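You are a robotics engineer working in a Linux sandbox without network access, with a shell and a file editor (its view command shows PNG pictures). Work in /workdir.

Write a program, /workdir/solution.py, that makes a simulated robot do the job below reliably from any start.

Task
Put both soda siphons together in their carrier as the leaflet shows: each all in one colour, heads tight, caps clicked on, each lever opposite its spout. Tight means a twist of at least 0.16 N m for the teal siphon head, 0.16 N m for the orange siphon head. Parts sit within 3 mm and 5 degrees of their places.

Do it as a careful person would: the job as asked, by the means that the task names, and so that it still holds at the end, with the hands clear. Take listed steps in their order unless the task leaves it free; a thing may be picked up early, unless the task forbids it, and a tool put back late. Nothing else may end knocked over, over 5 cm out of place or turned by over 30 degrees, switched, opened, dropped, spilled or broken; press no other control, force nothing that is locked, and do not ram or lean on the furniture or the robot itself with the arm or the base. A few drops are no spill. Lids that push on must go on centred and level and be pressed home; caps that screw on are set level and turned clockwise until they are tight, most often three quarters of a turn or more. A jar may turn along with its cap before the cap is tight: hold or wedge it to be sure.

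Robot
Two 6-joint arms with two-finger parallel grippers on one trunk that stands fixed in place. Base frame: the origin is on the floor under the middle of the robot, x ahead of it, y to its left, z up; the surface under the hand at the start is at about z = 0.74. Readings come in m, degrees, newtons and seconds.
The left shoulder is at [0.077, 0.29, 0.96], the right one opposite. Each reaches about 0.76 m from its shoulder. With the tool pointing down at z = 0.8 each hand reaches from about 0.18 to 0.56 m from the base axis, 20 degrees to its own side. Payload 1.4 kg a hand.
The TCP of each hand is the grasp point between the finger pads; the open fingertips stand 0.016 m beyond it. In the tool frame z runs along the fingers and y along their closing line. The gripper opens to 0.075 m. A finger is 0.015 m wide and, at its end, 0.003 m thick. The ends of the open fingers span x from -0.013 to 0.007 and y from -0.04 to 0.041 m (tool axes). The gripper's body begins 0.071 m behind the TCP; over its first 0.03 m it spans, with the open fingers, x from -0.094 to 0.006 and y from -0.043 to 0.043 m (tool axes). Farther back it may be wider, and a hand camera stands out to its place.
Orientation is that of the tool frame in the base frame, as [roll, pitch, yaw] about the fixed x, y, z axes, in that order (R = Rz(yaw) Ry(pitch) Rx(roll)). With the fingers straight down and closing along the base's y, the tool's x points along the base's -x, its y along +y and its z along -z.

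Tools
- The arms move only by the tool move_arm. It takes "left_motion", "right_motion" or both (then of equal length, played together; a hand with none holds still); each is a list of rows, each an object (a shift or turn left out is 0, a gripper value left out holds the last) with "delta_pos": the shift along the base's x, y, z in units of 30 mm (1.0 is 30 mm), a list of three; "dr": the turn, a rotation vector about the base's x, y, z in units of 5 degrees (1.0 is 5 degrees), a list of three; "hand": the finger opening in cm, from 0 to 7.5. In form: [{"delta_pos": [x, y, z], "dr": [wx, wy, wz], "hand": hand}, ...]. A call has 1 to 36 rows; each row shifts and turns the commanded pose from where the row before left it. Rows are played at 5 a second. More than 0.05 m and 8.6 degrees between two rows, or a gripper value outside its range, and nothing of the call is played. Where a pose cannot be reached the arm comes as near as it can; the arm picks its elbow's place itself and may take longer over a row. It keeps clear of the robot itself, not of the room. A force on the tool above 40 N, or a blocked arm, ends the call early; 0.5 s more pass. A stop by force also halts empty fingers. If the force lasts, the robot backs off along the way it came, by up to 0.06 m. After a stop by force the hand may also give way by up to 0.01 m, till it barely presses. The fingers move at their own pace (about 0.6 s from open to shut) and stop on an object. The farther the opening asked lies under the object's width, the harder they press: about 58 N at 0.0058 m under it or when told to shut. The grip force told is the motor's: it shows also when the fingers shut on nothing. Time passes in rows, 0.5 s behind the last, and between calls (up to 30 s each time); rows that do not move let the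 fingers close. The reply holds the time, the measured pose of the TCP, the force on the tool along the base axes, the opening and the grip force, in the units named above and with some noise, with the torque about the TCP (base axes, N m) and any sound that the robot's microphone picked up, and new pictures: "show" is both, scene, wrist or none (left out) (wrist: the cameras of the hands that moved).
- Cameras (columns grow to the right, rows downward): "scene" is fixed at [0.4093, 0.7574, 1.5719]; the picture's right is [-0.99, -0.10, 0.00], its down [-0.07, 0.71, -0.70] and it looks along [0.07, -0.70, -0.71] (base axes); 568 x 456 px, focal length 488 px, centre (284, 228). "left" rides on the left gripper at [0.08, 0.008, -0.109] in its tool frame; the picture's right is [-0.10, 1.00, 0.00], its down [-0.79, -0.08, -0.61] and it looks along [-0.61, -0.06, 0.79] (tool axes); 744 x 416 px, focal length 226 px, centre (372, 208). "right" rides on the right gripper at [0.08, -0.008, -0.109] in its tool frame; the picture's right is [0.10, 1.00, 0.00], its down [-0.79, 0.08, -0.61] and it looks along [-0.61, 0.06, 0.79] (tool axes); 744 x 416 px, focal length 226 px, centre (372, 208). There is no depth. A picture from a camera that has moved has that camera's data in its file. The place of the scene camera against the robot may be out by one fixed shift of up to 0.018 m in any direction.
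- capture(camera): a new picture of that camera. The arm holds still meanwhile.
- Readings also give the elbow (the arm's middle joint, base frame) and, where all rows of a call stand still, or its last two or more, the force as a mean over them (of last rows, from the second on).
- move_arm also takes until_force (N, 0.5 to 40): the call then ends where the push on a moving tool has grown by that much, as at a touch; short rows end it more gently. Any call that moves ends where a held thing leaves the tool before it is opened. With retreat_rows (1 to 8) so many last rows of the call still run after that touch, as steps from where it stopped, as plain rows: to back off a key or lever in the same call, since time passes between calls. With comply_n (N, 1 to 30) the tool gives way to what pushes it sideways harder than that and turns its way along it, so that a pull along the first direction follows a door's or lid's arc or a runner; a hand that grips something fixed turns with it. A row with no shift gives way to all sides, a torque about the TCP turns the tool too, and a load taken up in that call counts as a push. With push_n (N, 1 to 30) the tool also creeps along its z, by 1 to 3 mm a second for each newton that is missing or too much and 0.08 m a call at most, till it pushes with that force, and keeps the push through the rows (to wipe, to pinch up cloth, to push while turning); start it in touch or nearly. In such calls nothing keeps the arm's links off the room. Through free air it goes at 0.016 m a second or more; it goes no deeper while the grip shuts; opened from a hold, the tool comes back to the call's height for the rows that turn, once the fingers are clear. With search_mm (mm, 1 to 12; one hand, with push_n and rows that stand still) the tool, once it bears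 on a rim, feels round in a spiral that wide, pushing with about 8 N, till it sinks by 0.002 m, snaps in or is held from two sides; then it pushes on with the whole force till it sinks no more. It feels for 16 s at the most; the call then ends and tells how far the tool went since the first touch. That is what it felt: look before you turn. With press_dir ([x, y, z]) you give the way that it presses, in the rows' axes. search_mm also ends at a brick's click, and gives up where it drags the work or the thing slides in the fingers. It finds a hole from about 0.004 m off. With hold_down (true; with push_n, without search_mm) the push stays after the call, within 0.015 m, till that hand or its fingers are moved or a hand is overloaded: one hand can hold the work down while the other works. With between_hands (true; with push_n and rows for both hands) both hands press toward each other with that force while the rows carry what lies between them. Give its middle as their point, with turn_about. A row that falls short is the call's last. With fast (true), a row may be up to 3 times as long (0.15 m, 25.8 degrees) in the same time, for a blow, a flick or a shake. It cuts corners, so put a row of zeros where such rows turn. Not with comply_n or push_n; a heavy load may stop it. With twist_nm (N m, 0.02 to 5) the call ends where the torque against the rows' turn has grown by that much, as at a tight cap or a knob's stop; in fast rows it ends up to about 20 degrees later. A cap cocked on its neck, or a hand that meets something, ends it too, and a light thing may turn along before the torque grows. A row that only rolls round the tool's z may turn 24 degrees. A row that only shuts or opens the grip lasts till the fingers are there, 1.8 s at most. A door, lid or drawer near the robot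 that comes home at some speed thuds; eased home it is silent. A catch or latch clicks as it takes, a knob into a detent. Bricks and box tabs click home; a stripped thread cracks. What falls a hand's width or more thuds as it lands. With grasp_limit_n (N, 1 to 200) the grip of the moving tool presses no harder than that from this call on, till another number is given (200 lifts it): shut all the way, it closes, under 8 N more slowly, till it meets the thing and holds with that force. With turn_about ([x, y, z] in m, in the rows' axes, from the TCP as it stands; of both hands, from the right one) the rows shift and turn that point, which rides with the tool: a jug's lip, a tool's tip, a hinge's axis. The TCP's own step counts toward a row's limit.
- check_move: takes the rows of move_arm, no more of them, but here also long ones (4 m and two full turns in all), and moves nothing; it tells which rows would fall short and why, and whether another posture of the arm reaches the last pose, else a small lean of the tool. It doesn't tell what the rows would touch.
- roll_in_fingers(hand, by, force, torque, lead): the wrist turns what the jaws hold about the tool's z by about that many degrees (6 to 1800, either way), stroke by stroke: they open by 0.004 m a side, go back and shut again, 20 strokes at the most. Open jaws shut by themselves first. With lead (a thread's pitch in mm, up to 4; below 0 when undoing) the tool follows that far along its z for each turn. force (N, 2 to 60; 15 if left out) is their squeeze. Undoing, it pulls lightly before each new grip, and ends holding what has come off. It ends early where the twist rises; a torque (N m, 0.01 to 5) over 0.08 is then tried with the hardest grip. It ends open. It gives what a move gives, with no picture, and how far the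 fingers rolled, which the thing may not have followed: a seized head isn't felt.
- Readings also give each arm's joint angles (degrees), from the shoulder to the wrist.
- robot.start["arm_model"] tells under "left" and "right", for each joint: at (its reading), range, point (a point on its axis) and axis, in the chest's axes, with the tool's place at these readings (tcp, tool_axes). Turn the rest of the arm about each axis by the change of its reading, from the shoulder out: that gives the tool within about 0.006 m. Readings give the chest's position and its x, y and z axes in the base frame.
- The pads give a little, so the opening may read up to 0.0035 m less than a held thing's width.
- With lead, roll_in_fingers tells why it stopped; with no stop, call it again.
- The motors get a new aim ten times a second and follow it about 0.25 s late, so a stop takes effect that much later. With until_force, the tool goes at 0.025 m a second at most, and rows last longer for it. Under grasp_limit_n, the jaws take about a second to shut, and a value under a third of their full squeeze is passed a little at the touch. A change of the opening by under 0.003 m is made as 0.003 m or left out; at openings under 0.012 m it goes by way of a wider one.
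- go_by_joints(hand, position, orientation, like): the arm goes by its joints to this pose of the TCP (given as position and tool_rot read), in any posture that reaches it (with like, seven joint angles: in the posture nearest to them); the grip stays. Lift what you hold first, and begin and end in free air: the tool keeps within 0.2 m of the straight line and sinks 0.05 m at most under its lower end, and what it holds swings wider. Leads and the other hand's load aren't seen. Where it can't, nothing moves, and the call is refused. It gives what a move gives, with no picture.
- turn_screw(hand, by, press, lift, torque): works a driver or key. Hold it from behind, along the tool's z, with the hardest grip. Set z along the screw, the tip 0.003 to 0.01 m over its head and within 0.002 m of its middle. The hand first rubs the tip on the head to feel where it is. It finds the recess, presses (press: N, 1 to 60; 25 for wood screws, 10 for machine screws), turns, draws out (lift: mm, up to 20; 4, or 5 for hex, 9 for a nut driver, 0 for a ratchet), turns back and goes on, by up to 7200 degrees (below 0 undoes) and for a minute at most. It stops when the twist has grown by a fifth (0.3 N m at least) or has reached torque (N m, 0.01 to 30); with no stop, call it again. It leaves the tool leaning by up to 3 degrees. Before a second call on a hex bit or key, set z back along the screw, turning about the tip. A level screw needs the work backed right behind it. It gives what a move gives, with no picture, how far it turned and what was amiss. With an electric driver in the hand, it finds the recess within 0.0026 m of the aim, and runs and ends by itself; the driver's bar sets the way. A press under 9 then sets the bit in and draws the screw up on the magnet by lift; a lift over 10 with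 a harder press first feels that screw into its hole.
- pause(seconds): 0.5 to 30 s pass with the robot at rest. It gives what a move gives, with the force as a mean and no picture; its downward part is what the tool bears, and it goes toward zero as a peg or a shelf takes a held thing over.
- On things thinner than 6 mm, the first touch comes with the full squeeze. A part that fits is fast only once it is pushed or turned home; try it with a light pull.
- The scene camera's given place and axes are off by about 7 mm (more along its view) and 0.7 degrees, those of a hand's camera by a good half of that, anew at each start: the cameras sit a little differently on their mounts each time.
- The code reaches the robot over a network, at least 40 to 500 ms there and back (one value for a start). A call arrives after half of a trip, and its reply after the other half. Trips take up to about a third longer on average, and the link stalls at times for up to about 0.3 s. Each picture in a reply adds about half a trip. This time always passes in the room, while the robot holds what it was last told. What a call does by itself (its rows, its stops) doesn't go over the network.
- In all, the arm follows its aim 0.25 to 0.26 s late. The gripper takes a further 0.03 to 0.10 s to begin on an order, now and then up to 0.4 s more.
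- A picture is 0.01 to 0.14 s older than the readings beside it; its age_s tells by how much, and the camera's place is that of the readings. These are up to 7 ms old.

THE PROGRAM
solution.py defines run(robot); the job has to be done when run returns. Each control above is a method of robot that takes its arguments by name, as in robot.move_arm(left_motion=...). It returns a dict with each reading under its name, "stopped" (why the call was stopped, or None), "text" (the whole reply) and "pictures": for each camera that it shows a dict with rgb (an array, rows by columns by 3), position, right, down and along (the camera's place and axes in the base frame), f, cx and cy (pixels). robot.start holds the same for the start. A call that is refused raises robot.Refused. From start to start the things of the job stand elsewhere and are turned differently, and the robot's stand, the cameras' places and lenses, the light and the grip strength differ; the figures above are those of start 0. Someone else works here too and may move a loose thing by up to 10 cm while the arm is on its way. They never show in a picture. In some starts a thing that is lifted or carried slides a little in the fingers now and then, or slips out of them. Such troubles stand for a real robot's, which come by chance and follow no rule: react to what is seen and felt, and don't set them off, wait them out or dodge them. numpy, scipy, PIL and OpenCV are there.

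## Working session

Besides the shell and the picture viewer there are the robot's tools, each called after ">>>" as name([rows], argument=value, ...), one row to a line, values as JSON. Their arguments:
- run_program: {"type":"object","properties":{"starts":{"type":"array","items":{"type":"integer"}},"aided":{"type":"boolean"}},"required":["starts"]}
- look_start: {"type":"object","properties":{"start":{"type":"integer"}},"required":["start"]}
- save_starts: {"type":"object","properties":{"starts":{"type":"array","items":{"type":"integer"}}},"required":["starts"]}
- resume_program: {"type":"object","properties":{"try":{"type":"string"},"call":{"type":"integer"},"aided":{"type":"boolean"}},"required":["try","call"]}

Start 0 reads:
clock: 0.0
left_position: [0.3083, 0.1214, 0.9754]
left_tool_rot: [-179.3, -0.2, 179.3]
left_wrist_force: [-1.6, 0.0, -0.3]
left_wrist_torque: [-0.01, 0.01, -0.02]
left_finger_gap: 0.0752
left_finger_force: 0.1
left_joint angles: [31.2, 15.3, 0.0, 88.3, 76.2, 89.3, 30.5]
left_elbow: [0.137, 0.254, 1.2149]
right_position: [0.2685, -0.46, 0.9936]
right_tool_rot: [-179.8, -0.2, 179.3]
right_wrist_force: [0.6, -0.1, 0.0]
right_wrist_torque: [-0.01, 0.04, 0.0]
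right_finger_gap: 0.0752
right_finger_force: 0.2
right_joint angles: [-32.3, 6.0, 0.0, 95.3, 78.8, 90.2, -31.6]
right_elbow: [0.0999, -0.3251, 1.2231]
chest position: [-0.0001, -0.0, 0.9602]
chest axes: [[1.0, -0.0004, 0.0], [0.0004, 1.0, 0.0], [0.0, 0.0, 1.0]]
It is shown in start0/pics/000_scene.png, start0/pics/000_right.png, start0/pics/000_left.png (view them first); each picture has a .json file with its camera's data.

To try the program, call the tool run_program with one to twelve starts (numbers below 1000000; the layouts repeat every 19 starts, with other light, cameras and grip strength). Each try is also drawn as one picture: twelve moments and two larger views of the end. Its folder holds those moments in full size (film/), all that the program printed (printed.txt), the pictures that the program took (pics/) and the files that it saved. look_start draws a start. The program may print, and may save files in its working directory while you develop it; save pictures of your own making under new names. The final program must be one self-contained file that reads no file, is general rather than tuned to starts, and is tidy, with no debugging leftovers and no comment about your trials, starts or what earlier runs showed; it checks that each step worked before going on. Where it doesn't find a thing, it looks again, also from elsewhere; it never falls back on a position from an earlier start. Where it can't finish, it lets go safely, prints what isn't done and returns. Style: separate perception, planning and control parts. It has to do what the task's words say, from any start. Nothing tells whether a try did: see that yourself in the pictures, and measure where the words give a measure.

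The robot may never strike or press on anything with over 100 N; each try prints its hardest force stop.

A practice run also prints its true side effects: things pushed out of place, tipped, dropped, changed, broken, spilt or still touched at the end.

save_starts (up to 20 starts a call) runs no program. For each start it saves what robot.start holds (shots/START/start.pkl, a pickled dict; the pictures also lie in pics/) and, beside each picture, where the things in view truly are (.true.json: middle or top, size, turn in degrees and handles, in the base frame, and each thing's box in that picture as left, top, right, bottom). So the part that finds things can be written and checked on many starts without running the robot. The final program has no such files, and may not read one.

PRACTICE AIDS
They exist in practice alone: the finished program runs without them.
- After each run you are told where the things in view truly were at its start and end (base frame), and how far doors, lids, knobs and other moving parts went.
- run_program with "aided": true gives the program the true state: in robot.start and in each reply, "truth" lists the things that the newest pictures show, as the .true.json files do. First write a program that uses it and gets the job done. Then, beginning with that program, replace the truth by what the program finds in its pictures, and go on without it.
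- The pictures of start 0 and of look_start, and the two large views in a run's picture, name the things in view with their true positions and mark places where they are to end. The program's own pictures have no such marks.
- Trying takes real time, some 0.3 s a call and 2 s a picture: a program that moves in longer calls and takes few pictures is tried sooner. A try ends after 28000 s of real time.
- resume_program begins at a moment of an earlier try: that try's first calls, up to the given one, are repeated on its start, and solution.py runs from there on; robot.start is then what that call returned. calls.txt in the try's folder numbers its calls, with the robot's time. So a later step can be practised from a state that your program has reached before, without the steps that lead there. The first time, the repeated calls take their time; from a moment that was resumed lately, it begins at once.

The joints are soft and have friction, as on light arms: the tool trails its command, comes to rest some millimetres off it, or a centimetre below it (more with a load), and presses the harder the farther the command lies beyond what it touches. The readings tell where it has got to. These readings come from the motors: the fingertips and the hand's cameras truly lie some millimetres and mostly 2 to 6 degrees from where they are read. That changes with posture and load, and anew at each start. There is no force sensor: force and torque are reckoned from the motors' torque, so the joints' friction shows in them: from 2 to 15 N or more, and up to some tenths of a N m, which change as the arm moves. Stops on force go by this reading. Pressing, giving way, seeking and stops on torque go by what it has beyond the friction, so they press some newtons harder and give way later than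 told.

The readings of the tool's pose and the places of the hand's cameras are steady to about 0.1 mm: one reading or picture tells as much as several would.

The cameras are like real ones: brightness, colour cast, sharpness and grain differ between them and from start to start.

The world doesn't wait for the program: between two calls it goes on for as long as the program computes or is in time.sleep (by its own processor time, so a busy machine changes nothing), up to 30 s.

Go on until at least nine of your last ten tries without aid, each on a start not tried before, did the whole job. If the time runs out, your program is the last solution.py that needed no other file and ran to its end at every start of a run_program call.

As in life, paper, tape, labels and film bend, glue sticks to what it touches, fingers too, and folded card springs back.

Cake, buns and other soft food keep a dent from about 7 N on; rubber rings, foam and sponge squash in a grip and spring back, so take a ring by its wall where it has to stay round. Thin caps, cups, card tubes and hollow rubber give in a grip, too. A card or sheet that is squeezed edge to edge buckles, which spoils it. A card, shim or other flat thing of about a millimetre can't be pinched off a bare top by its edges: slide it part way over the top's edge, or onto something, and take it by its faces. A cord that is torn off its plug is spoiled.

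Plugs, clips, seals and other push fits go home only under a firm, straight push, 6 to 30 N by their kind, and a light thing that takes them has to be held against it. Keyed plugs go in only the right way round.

```bash
cd /workdir; ls -laR . | head -50; cat start0/pics/*.json; nproc; free -g; python3 -V; pip list 2>/dev/null
```

```text
.:
total 16
drwxr-xr-x  4 agent agent 4096 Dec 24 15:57 .
drwxr-xr-x 22 root  root  4096 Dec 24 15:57 ..
drwxr-xr-x  2 agent agent 4096 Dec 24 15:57 pics
drwxr-xr-x  3 agent agent 4096 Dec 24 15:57 start0

./pics:
total 8
drwxr-xr-x 2 agent agent 4096 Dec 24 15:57 .
drwxr-xr-x 4 agent agent 4096 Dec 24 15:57 ..

./start0:
total 12
drwxr-xr-x 3 agent agent 4096 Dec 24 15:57 .
drwxr-xr-x 4 agent agent 4096 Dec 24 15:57 ..
drwxr-xr-x 2 agent agent 4096 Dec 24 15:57 pics

./start0/pics:
total 1112
drwxr-xr-x 2 agent agent   4096 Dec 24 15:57 .
drwxr-xr-x 3 agent agent   4096 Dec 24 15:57 ..
-rw-r--r-- 1 agent agent    198 Jan  1  1970 000_left.json
-rw-r--r-- 1 agent agent 334119 Jan  1  1970 000_left.png
-rw-r--r-- 1 agent agent    198 Jan  1  1970 000_right.json
-rw-r--r-- 1 agent agent 453939 Jan  1  1970 000_right.png
-rw-r--r-- 1 agent agent    195 Jan  1  1970 000_scene.json
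-rw-r--r-- 1 agent agent 324114 Jan  1  1970 000_scene.png
{"position": [0.2282, 0.1311, 1.0848], "right": [0.1094, 0.994, -0.0113], "down": [0.7884, -0.0798, 0.6099], "along": [0.6053, -0.0756, -0.7924], "f": 226.3, "cx": 372.0, "cy": 208.0, "age_s": 0.05}{"position": [0.1898, -0.4672, 1.103], "right": [-0.0856, 0.9964, -0.0018], "down": [0.7902, 0.069, 0.6089], "along": [0.6068, 0.0507, -0.7932], "f": 226.3, "cx": 372.0, "cy": 208.0, "age_s": 0.045}{"position": [0.4093, 0.7574, 1.5719], "right": [-0.995, -0.1002, 0.0], "down": [-0.0715, 0.71, -0.7006], "along": [0.0702, -0.697, -0.7136], "f": 488.3, "cx": 284.0, "cy": 228.0, "age_s": 0.033}2
               total        used        free      shared  buff/cache   available
Mem:               3           0           3           0           0           3
Swap:              0           0           0
Python 3.13.15
```

View /workdir/start0/pics/000_scene.png

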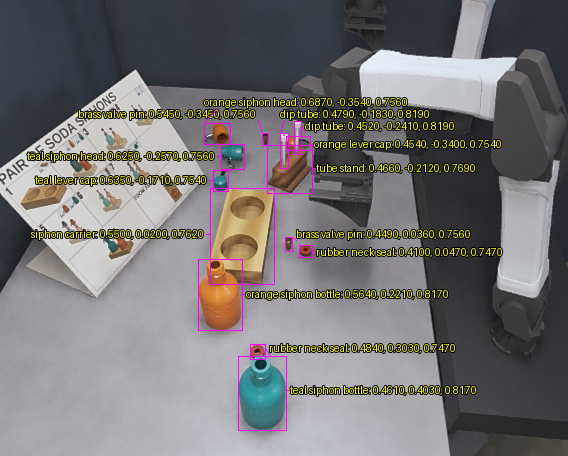

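View /workdir/start0/pics/000_right.png

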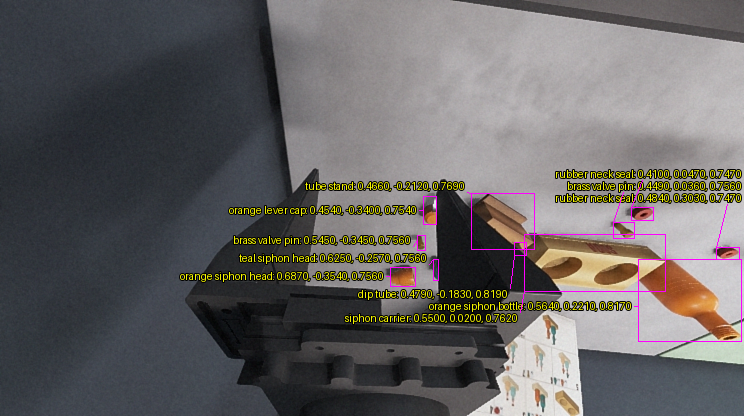

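View /workdir/start0/pics/000_left.png

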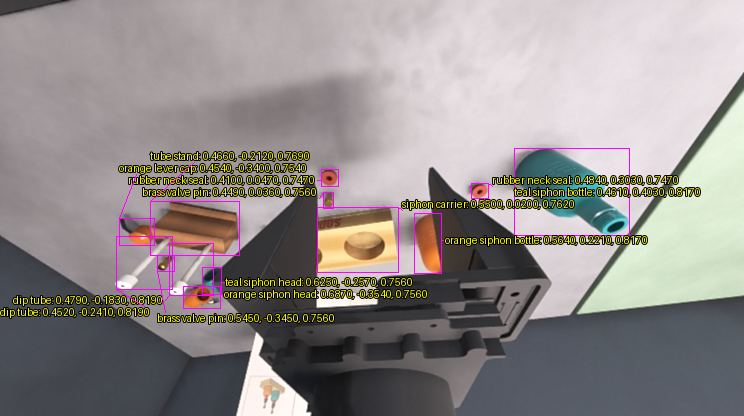

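>>> save_starts(starts=[0,1,2,3,4,5,6,7,8,9,10,11,12,13,14,15,16,17,18])

```text
shots/0: start.pkl, pics/000_scene.true.json, pics/000_right.true.json, pics/000_left.true.json
shots/1: start.pkl, pics/000_scene.true.json, pics/000_right.true.json, pics/000_left.true.json
shots/2: start.pkl, pics/000_scene.true.json, pics/000_right.true.json, pics/000_left.true.json
shots/3: start.pkl, pics/000_scene.true.json, pics/000_right.true.json, pics/000_left.true.json
shots/4: start.pkl, pics/000_scene.true.json, pics/000_right.true.json, pics/000_left.true.json
shots/5: start.pkl, pics/000_scene.true.json, pics/000_right.true.json, pics/000_left.true.json
shots/6: start.pkl, pics/000_scene.true.json, pics/000_right.true.json, pics/000_left.true.json
shots/7: start.pkl, pics/000_scene.true.json, pics/000_right.true.json, pics/000_left.true.json
shots/8: start.pkl, pics/000_scene.true.json, pics/000_right.true.json, pics/000_left.true.json
shots/9: start.pkl, pics/000_scene.true.json, pics/000_right.true.json, pics/000_left.true.json
shots/10: start.pkl, pics/000_scene.true.json, pics/000_right.true.json, pics/000_left.true.json
shots/11: start.pkl, pics/000_scene.true.json, pics/000_right.true.json, pics/000_left.true.json
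shots/12: start.pkl, pics/000_scene.true.json, pics/000_right.true.json, pics/000_left.true.json
shots/13: start.pkl, pics/000_scene.true.json, pics/000_right.true.json, pics/000_left.true.json
shots/14: start.pkl, pics/000_scene.true.json, pics/000_right.true.json, pics/000_left.true.json
shots/15: start.pkl, pics/000_scene.true.json, pics/000_right.true.json, pics/000_left.true.json
shots/16: start.pkl, pics/000_scene.true.json, pics/000_right.true.json, pics/000_left.true.json
shots/17: start.pkl, pics/000_scene.true.json, pics/000_right.true.json, pics/000_left.true.json
shots/18: start.pkl, pics/000_scene.true.json, pics/000_right.true.json, pics/000_left.true.json
```

```bash
cd /workdir; python3 -c "
import numpy, scipy, PIL, cv2
print(numpy.__version__, scipy.__version__, PIL.__version__, cv2.__version__)
"; python3 -c "
import pkgutil
print([m.name for m in pkgutil.iter_modules() if 'site-packages' in str(m.module_finder)])"; which gcc cc g++; ls -R | head -40
```

```text
2.3.5 1.16.1 12.3.0 4.12.0
['OpenGL', 'PIL', 'absl', 'etils', 'fsspec', 'glfw', 'importlib_resources', 'mujoco', 'numpy', 'scipy', 'typing_extensions', 'zipp']
.:
pics
shots
start0

./pics:

./shots:
0
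1
10
11
12
13
14
15
16
17
18
2
3
4
5
6
7
8
9

./shots/0:
pics
start.pkl

./shots/0/pics:
000_left.json
000_left.png
000_left.true.json
000_right.json
000_right.png
000_right.true.json
000_scene.jsonwhich: no gcc in (/usr/local/sbin:/usr/local/bin:/usr/sbin:/usr/bin:/sbin:/bin)
which: no cc in (/usr/local/sbin:/usr/local/bin:/usr/sbin:/usr/bin:/sbin:/bin)
which: no g++ in (/usr/local/sbin:/usr/local/bin:/usr/sbin:/usr/bin:/sbin:/bin)
```

```bash
cd /workdir; cat shots/0/pics/000_scene.true.json; echo; python3 -c "
import pickle,pprint
d=pickle.load(open('shots/0/start.pkl','rb'))
for k,v in d.items():
    if k!='pictures': print(k, v)
for k,v in d['pictures'].items(): print(k,{a:(b.shape if a=='rgb' else b) for a,b in v.items()})
"
```

```text
{"time_s": 0.0, "things": [{"name": "teal siphon bottle", "centre": [0.461, 0.403, 0.817], "size": [0.076, 0.076, 0.155], "yaw": -59.0, "tilt": 0, "foot_top_z": [0.74, 0.895], "box": [238, 356, 286, 430]}, {"name": "rubber neck seal", "centre": [0.484, 0.303, 0.747], "size": [0.027, 0.027, 0.015], "yaw": 65.0, "tilt": 0, "foot_top_z": [0.74, 0.755], "box": [250, 344, 265, 359]}, {"name": "dip tube", "centre": [0.479, -0.183, 0.819], "size": [0.018, 0.018, 0.142], "yaw": -115.0, "tilt": 0, "foot_top_z": [0.748, 0.89], "box": [280, 133, 288, 168]}, {"name": "brass valve pin", "centre": [0.449, 0.036, 0.756], "size": [0.016, 0.016, 0.032], "yaw": 96.0, "tilt": 0, "foot_top_z": [0.74, 0.772], "box": [285, 237, 292, 251]}, {"name": "orange siphon bottle", "centre": [0.564, 0.221, 0.817], "size": [0.076, 0.076, 0.155], "yaw": 79.0, "tilt": 0, "foot_top_z": [0.74, 0.895], "box": [198, 259, 242, 330]}, {"name": "rubber neck seal", "centre": [0.41, 0.047, 0.747], "size": [0.027, 0.027, 0.015], "yaw": 91.0, "tilt": 0, "foot_top_z": [0.74, 0.755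], "box": [299, 245, 312, 257]}, {"name": "dip tube", "centre": [0.452, -0.241, 0.819], "size": [0.018, 0.018, 0.142], "yaw": -115.0, "tilt": 0, "foot_top_z": [0.748, 0.89], "box": [294, 121, 301, 154]}, {"name": "brass valve pin", "centre": [0.545, -0.345, 0.756], "size": [0.016, 0.016, 0.032], "yaw": 4.0, "tilt": 0, "foot_top_z": [0.74, 0.772], "box": [262, 133, 268, 145]}, {"name": "teal siphon head", "centre": [0.625, -0.257, 0.756], "size": [0.042, 0.073, 0.056], "yaw": 91.0, "tilt": 90, "foot_top_z": [0.727, 0.786], "box": [221, 144, 244, 169]}, {"name": "teal lever cap", "centre": [0.635, -0.171, 0.754], "size": [0.034, 0.064, 0.028], "yaw": 176.0, "tilt": 0, "foot_top_z": [0.74, 0.767], "box": [213, 170, 228, 191]}, {"name": "orange siphon head", "centre": [0.687, -0.354, 0.756], "size": [0.042, 0.073, 0.056], "yaw": 22.0, "tilt": 90, "foot_top_z": [0.727, 0.786], "box": [204, 123, 230, 144]}, {"name": "orange lever cap", "centre": [0.454, -0.34, 0.754], "size": [0.034, 0.064, 0.028], "yaw": 94.0, "tilt": 0, "foot_top_z": [0.74, 0.767], "box": [286, 136, 310, 150]}, {"name": "siphon carrier", "centre": [0.55, 0.02, 0.762], "size": [0.244, 0.11, 0.045], "yaw": -90.0, "tilt": 0, "foot_top_z": [0.74, 0.785], "box": [210, 188, 274, 284]}, {"name": "tube stand", "centre": [0.466, -0.212, 0.769], "size": [0.11, 0.07, 0.058], "yaw": -115.0, "tilt": 0, "foot_top_z": [0.74, 0.798], "box": [267, 145, 312, 193]}]}
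stopped None
text clock: 0.0
left_position: [0.3083, 0.1214, 0.9754]
left_tool_rot: [-179.3, -0.2, 179.3]
left_wrist_force: [-1.6, 0.0, -0.3]
left_wrist_torque: [-0.01, 0.01, -0.02]
left_finger_gap: 0.0752
left_finger_force: 0.1
left_joint angles: [31.2, 15.3, 0.0, 88.3, 76.2, 89.3, 30.5]
left_elbow: [0.137, 0.254, 1.2149]
right_position: [0.2685, -0.46, 0.9936]
right_tool_rot: [-179.8, -0.2, 179.3]
right_wrist_force: [0.6, -0.1, 0.0]
right_wrist_torque: [-0.01, 0.04, 0.0]
right_finger_gap: 0.0752
right_finger_force: 0.2
right_joint angles: [-32.3, 6.0, 0.0, 95.3, 78.8, 90.2, -31.6]
right_elbow: [0.0999, -0.3251, 1.2231]
chest position: [-0.0001, -0.0, 0.9602]
chest axes: [[1.0, -0.0004, 0.0], [0.0004, 1.0, 0.0], [0.0, 0.0, 1.0]]
clock 0.0
left_position [0.3083, 0.1214, 0.9754]
left_tool_rot [-179.3, -0.2, 179.3]
left_wrist_force [-1.6, 0.0, -0.3]
left_wrist_torque [-0.01, 0.01, -0.02]
left_finger_gap 0.0752
left_finger_force 0.1
left_joint angles [31.2, 15.3, 0.0, 88.3, 76.2, 89.3, 30.5]
left_elbow [0.137, 0.254, 1.2149]
right_position [0.2685, -0.46, 0.9936]
right_tool_rot [-179.8, -0.2, 179.3]
right_wrist_force [0.6, -0.1, 0.0]
right_wrist_torque [-0.01, 0.04, 0.0]
right_finger_gap 0.0752
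right_finger_force 0.2
right_joint angles [-32.3, 6.0, 0.0, 95.3, 78.8, 90.2, -31.6]
right_elbow [0.0999, -0.3251, 1.2231]
chest position [-0.0001, -0.0, 0.9602]
chest axes [[1.0, -0.0004, 0.0], [0.0004, 1.0, 0.0], [0.0, 0.0, 1.0]]
arm_model {'left': {'at': [31.16, 15.31, 0.0, 88.27, 76.23, 89.32, 30.46], 'range': [[-148.0, 173.0], [-88.0, 118.0], [0.0, 0.0], [2.0, 175.0], [-88.0, 88.0], [2.0, 178.0], [-118.0, 118.0]], 'point': [[0.06, 0.3, -0.0409], [0.0771, 0.2896, 0.0], [0.0771, 0.2896, 0.0], [0.1368, 0.2536, 0.2546], [0.3526, 0.1231, 0.2554], [0.3866, 0.1025, 0.1816], [0.3527, 0.1225, 0.1461]], 'axis': [[0.0, 0.0, -1.0], [0.5174, 0.8558, 0.0], [0.0, 0.0, 0.0], [0.5174, 0.8558, 0.0], [0.5174, 0.8558, 0.0], [0.8558, -0.5174, 0.0032], [0.0034, 0.0119, 0.9999]], 'slides': [False, False, False, False, False, False, False], 'tcp': [0.3083, 0.1215, 0.0153], 'tool_axes': [[-0.9999, 0.0123, 0.0032], [0.0122, 0.9999, -0.0119], [-0.0034, -0.0119, -0.9999]]}, 'right': {'at': [-32.29, 5.96, 0.0, 95.28, 78.8, 90.25, -31.59], 'range': [[-148.0, 173.0], [-88.0, 118.0], [0.0, 0.0], [2.0, 175.0], [-88.0, 88.0], [2.0, 178.0], [-118.0, 118.0]], 'point': [[0.06, -0.3, -0.0409], [0.0769, -0.3107, 0.0], [0.0769, -0.3107, 0.0], [0.1001, -0.3253, 0.2626], [0.3131, -0.4599, 0.2737], [0.3465, -0.481, 0.1996], [0.313, -0.46, 0.1644]], 'axis': [[0.0, 0.0, 1.0], [0.5341, 0.8454, 0.0], [0.0, 0.0, 0.0], [0.5341, 0.8454, 0.0], [0.5341, 0.8454, 0.0], [-0.8454, 0.5341, 0.0007], [-0.0029, -0.0033, -1.0]], 'slides': [False, False, False, False, False, False, False], 'tcp': [0.2686, -0.4599, 0.0335], 'tool_axes': [[-0.9999, 0.0121, 0.0029], [0.0121, 0.9999, -0.0033], [-0.0029, -0.0033, -1.0]]}}
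scene {'position': array([0.4093, 0.7574, 1.5719]), 'right': array([-0.995 , -0.1002,  0.    ]), 'down': array([-0.0715,  0.71  , -0.7006]), 'along': array([ 0.0702, -0.697 , -0.7136]), 'f': 488.3, 'cx': 284.0, 'cy': 228.0, 'age_s': 0.033, 'rgb': (456, 568, 3)}
right {'position': array([ 0.1898, -0.4672,  1.103 ]), 'right': array([-0.0856,  0.9964, -0.0018]), 'down': array([0.7902, 0.069 , 0.6089]), 'along': array([ 0.6068,  0.0507, -0.7932]), 'f': 226.3, 'cx': 372.0, 'cy': 208.0, 'age_s': 0.045, 'rgb': (416, 744, 3)}
left {'position': array([0.2282, 0.1311, 1.0848]), 'right': array([ 0.1094,  0.994 , -0.0113]), 'down': array([ 0.7884, -0.0798,  0.6099]), 'along': array([ 0.6053, -0.0756, -0.7924]), 'f': 226.3, 'cx': 372.0, 'cy': 208.0, 'age_s': 0.05, 'rgb': (416, 744, 3)}
```

```bash
cd /workdir; mkdir -p v; python3 -c "
import pickle,numpy as np
from PIL import Image
ims=[pickle.load(open(f'shots/{i}/start.pkl','rb'))['pictures']['scene']['rgb'] for i in range(19)]
Image.fromarray(ims[0]).resize((568*3,456*3),Image.LANCZOS).save('v/s0.png')
for j,(a,b) in enumerate([(1,10),(10,19)]):
    x=ims[a:b]
    Image.fromarray(np.vstack([np.hstack(x[3*r:3*r+3]) for r in range(3)])).save(f'v/m{j}.png')
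"
```

```text
(no output)
```

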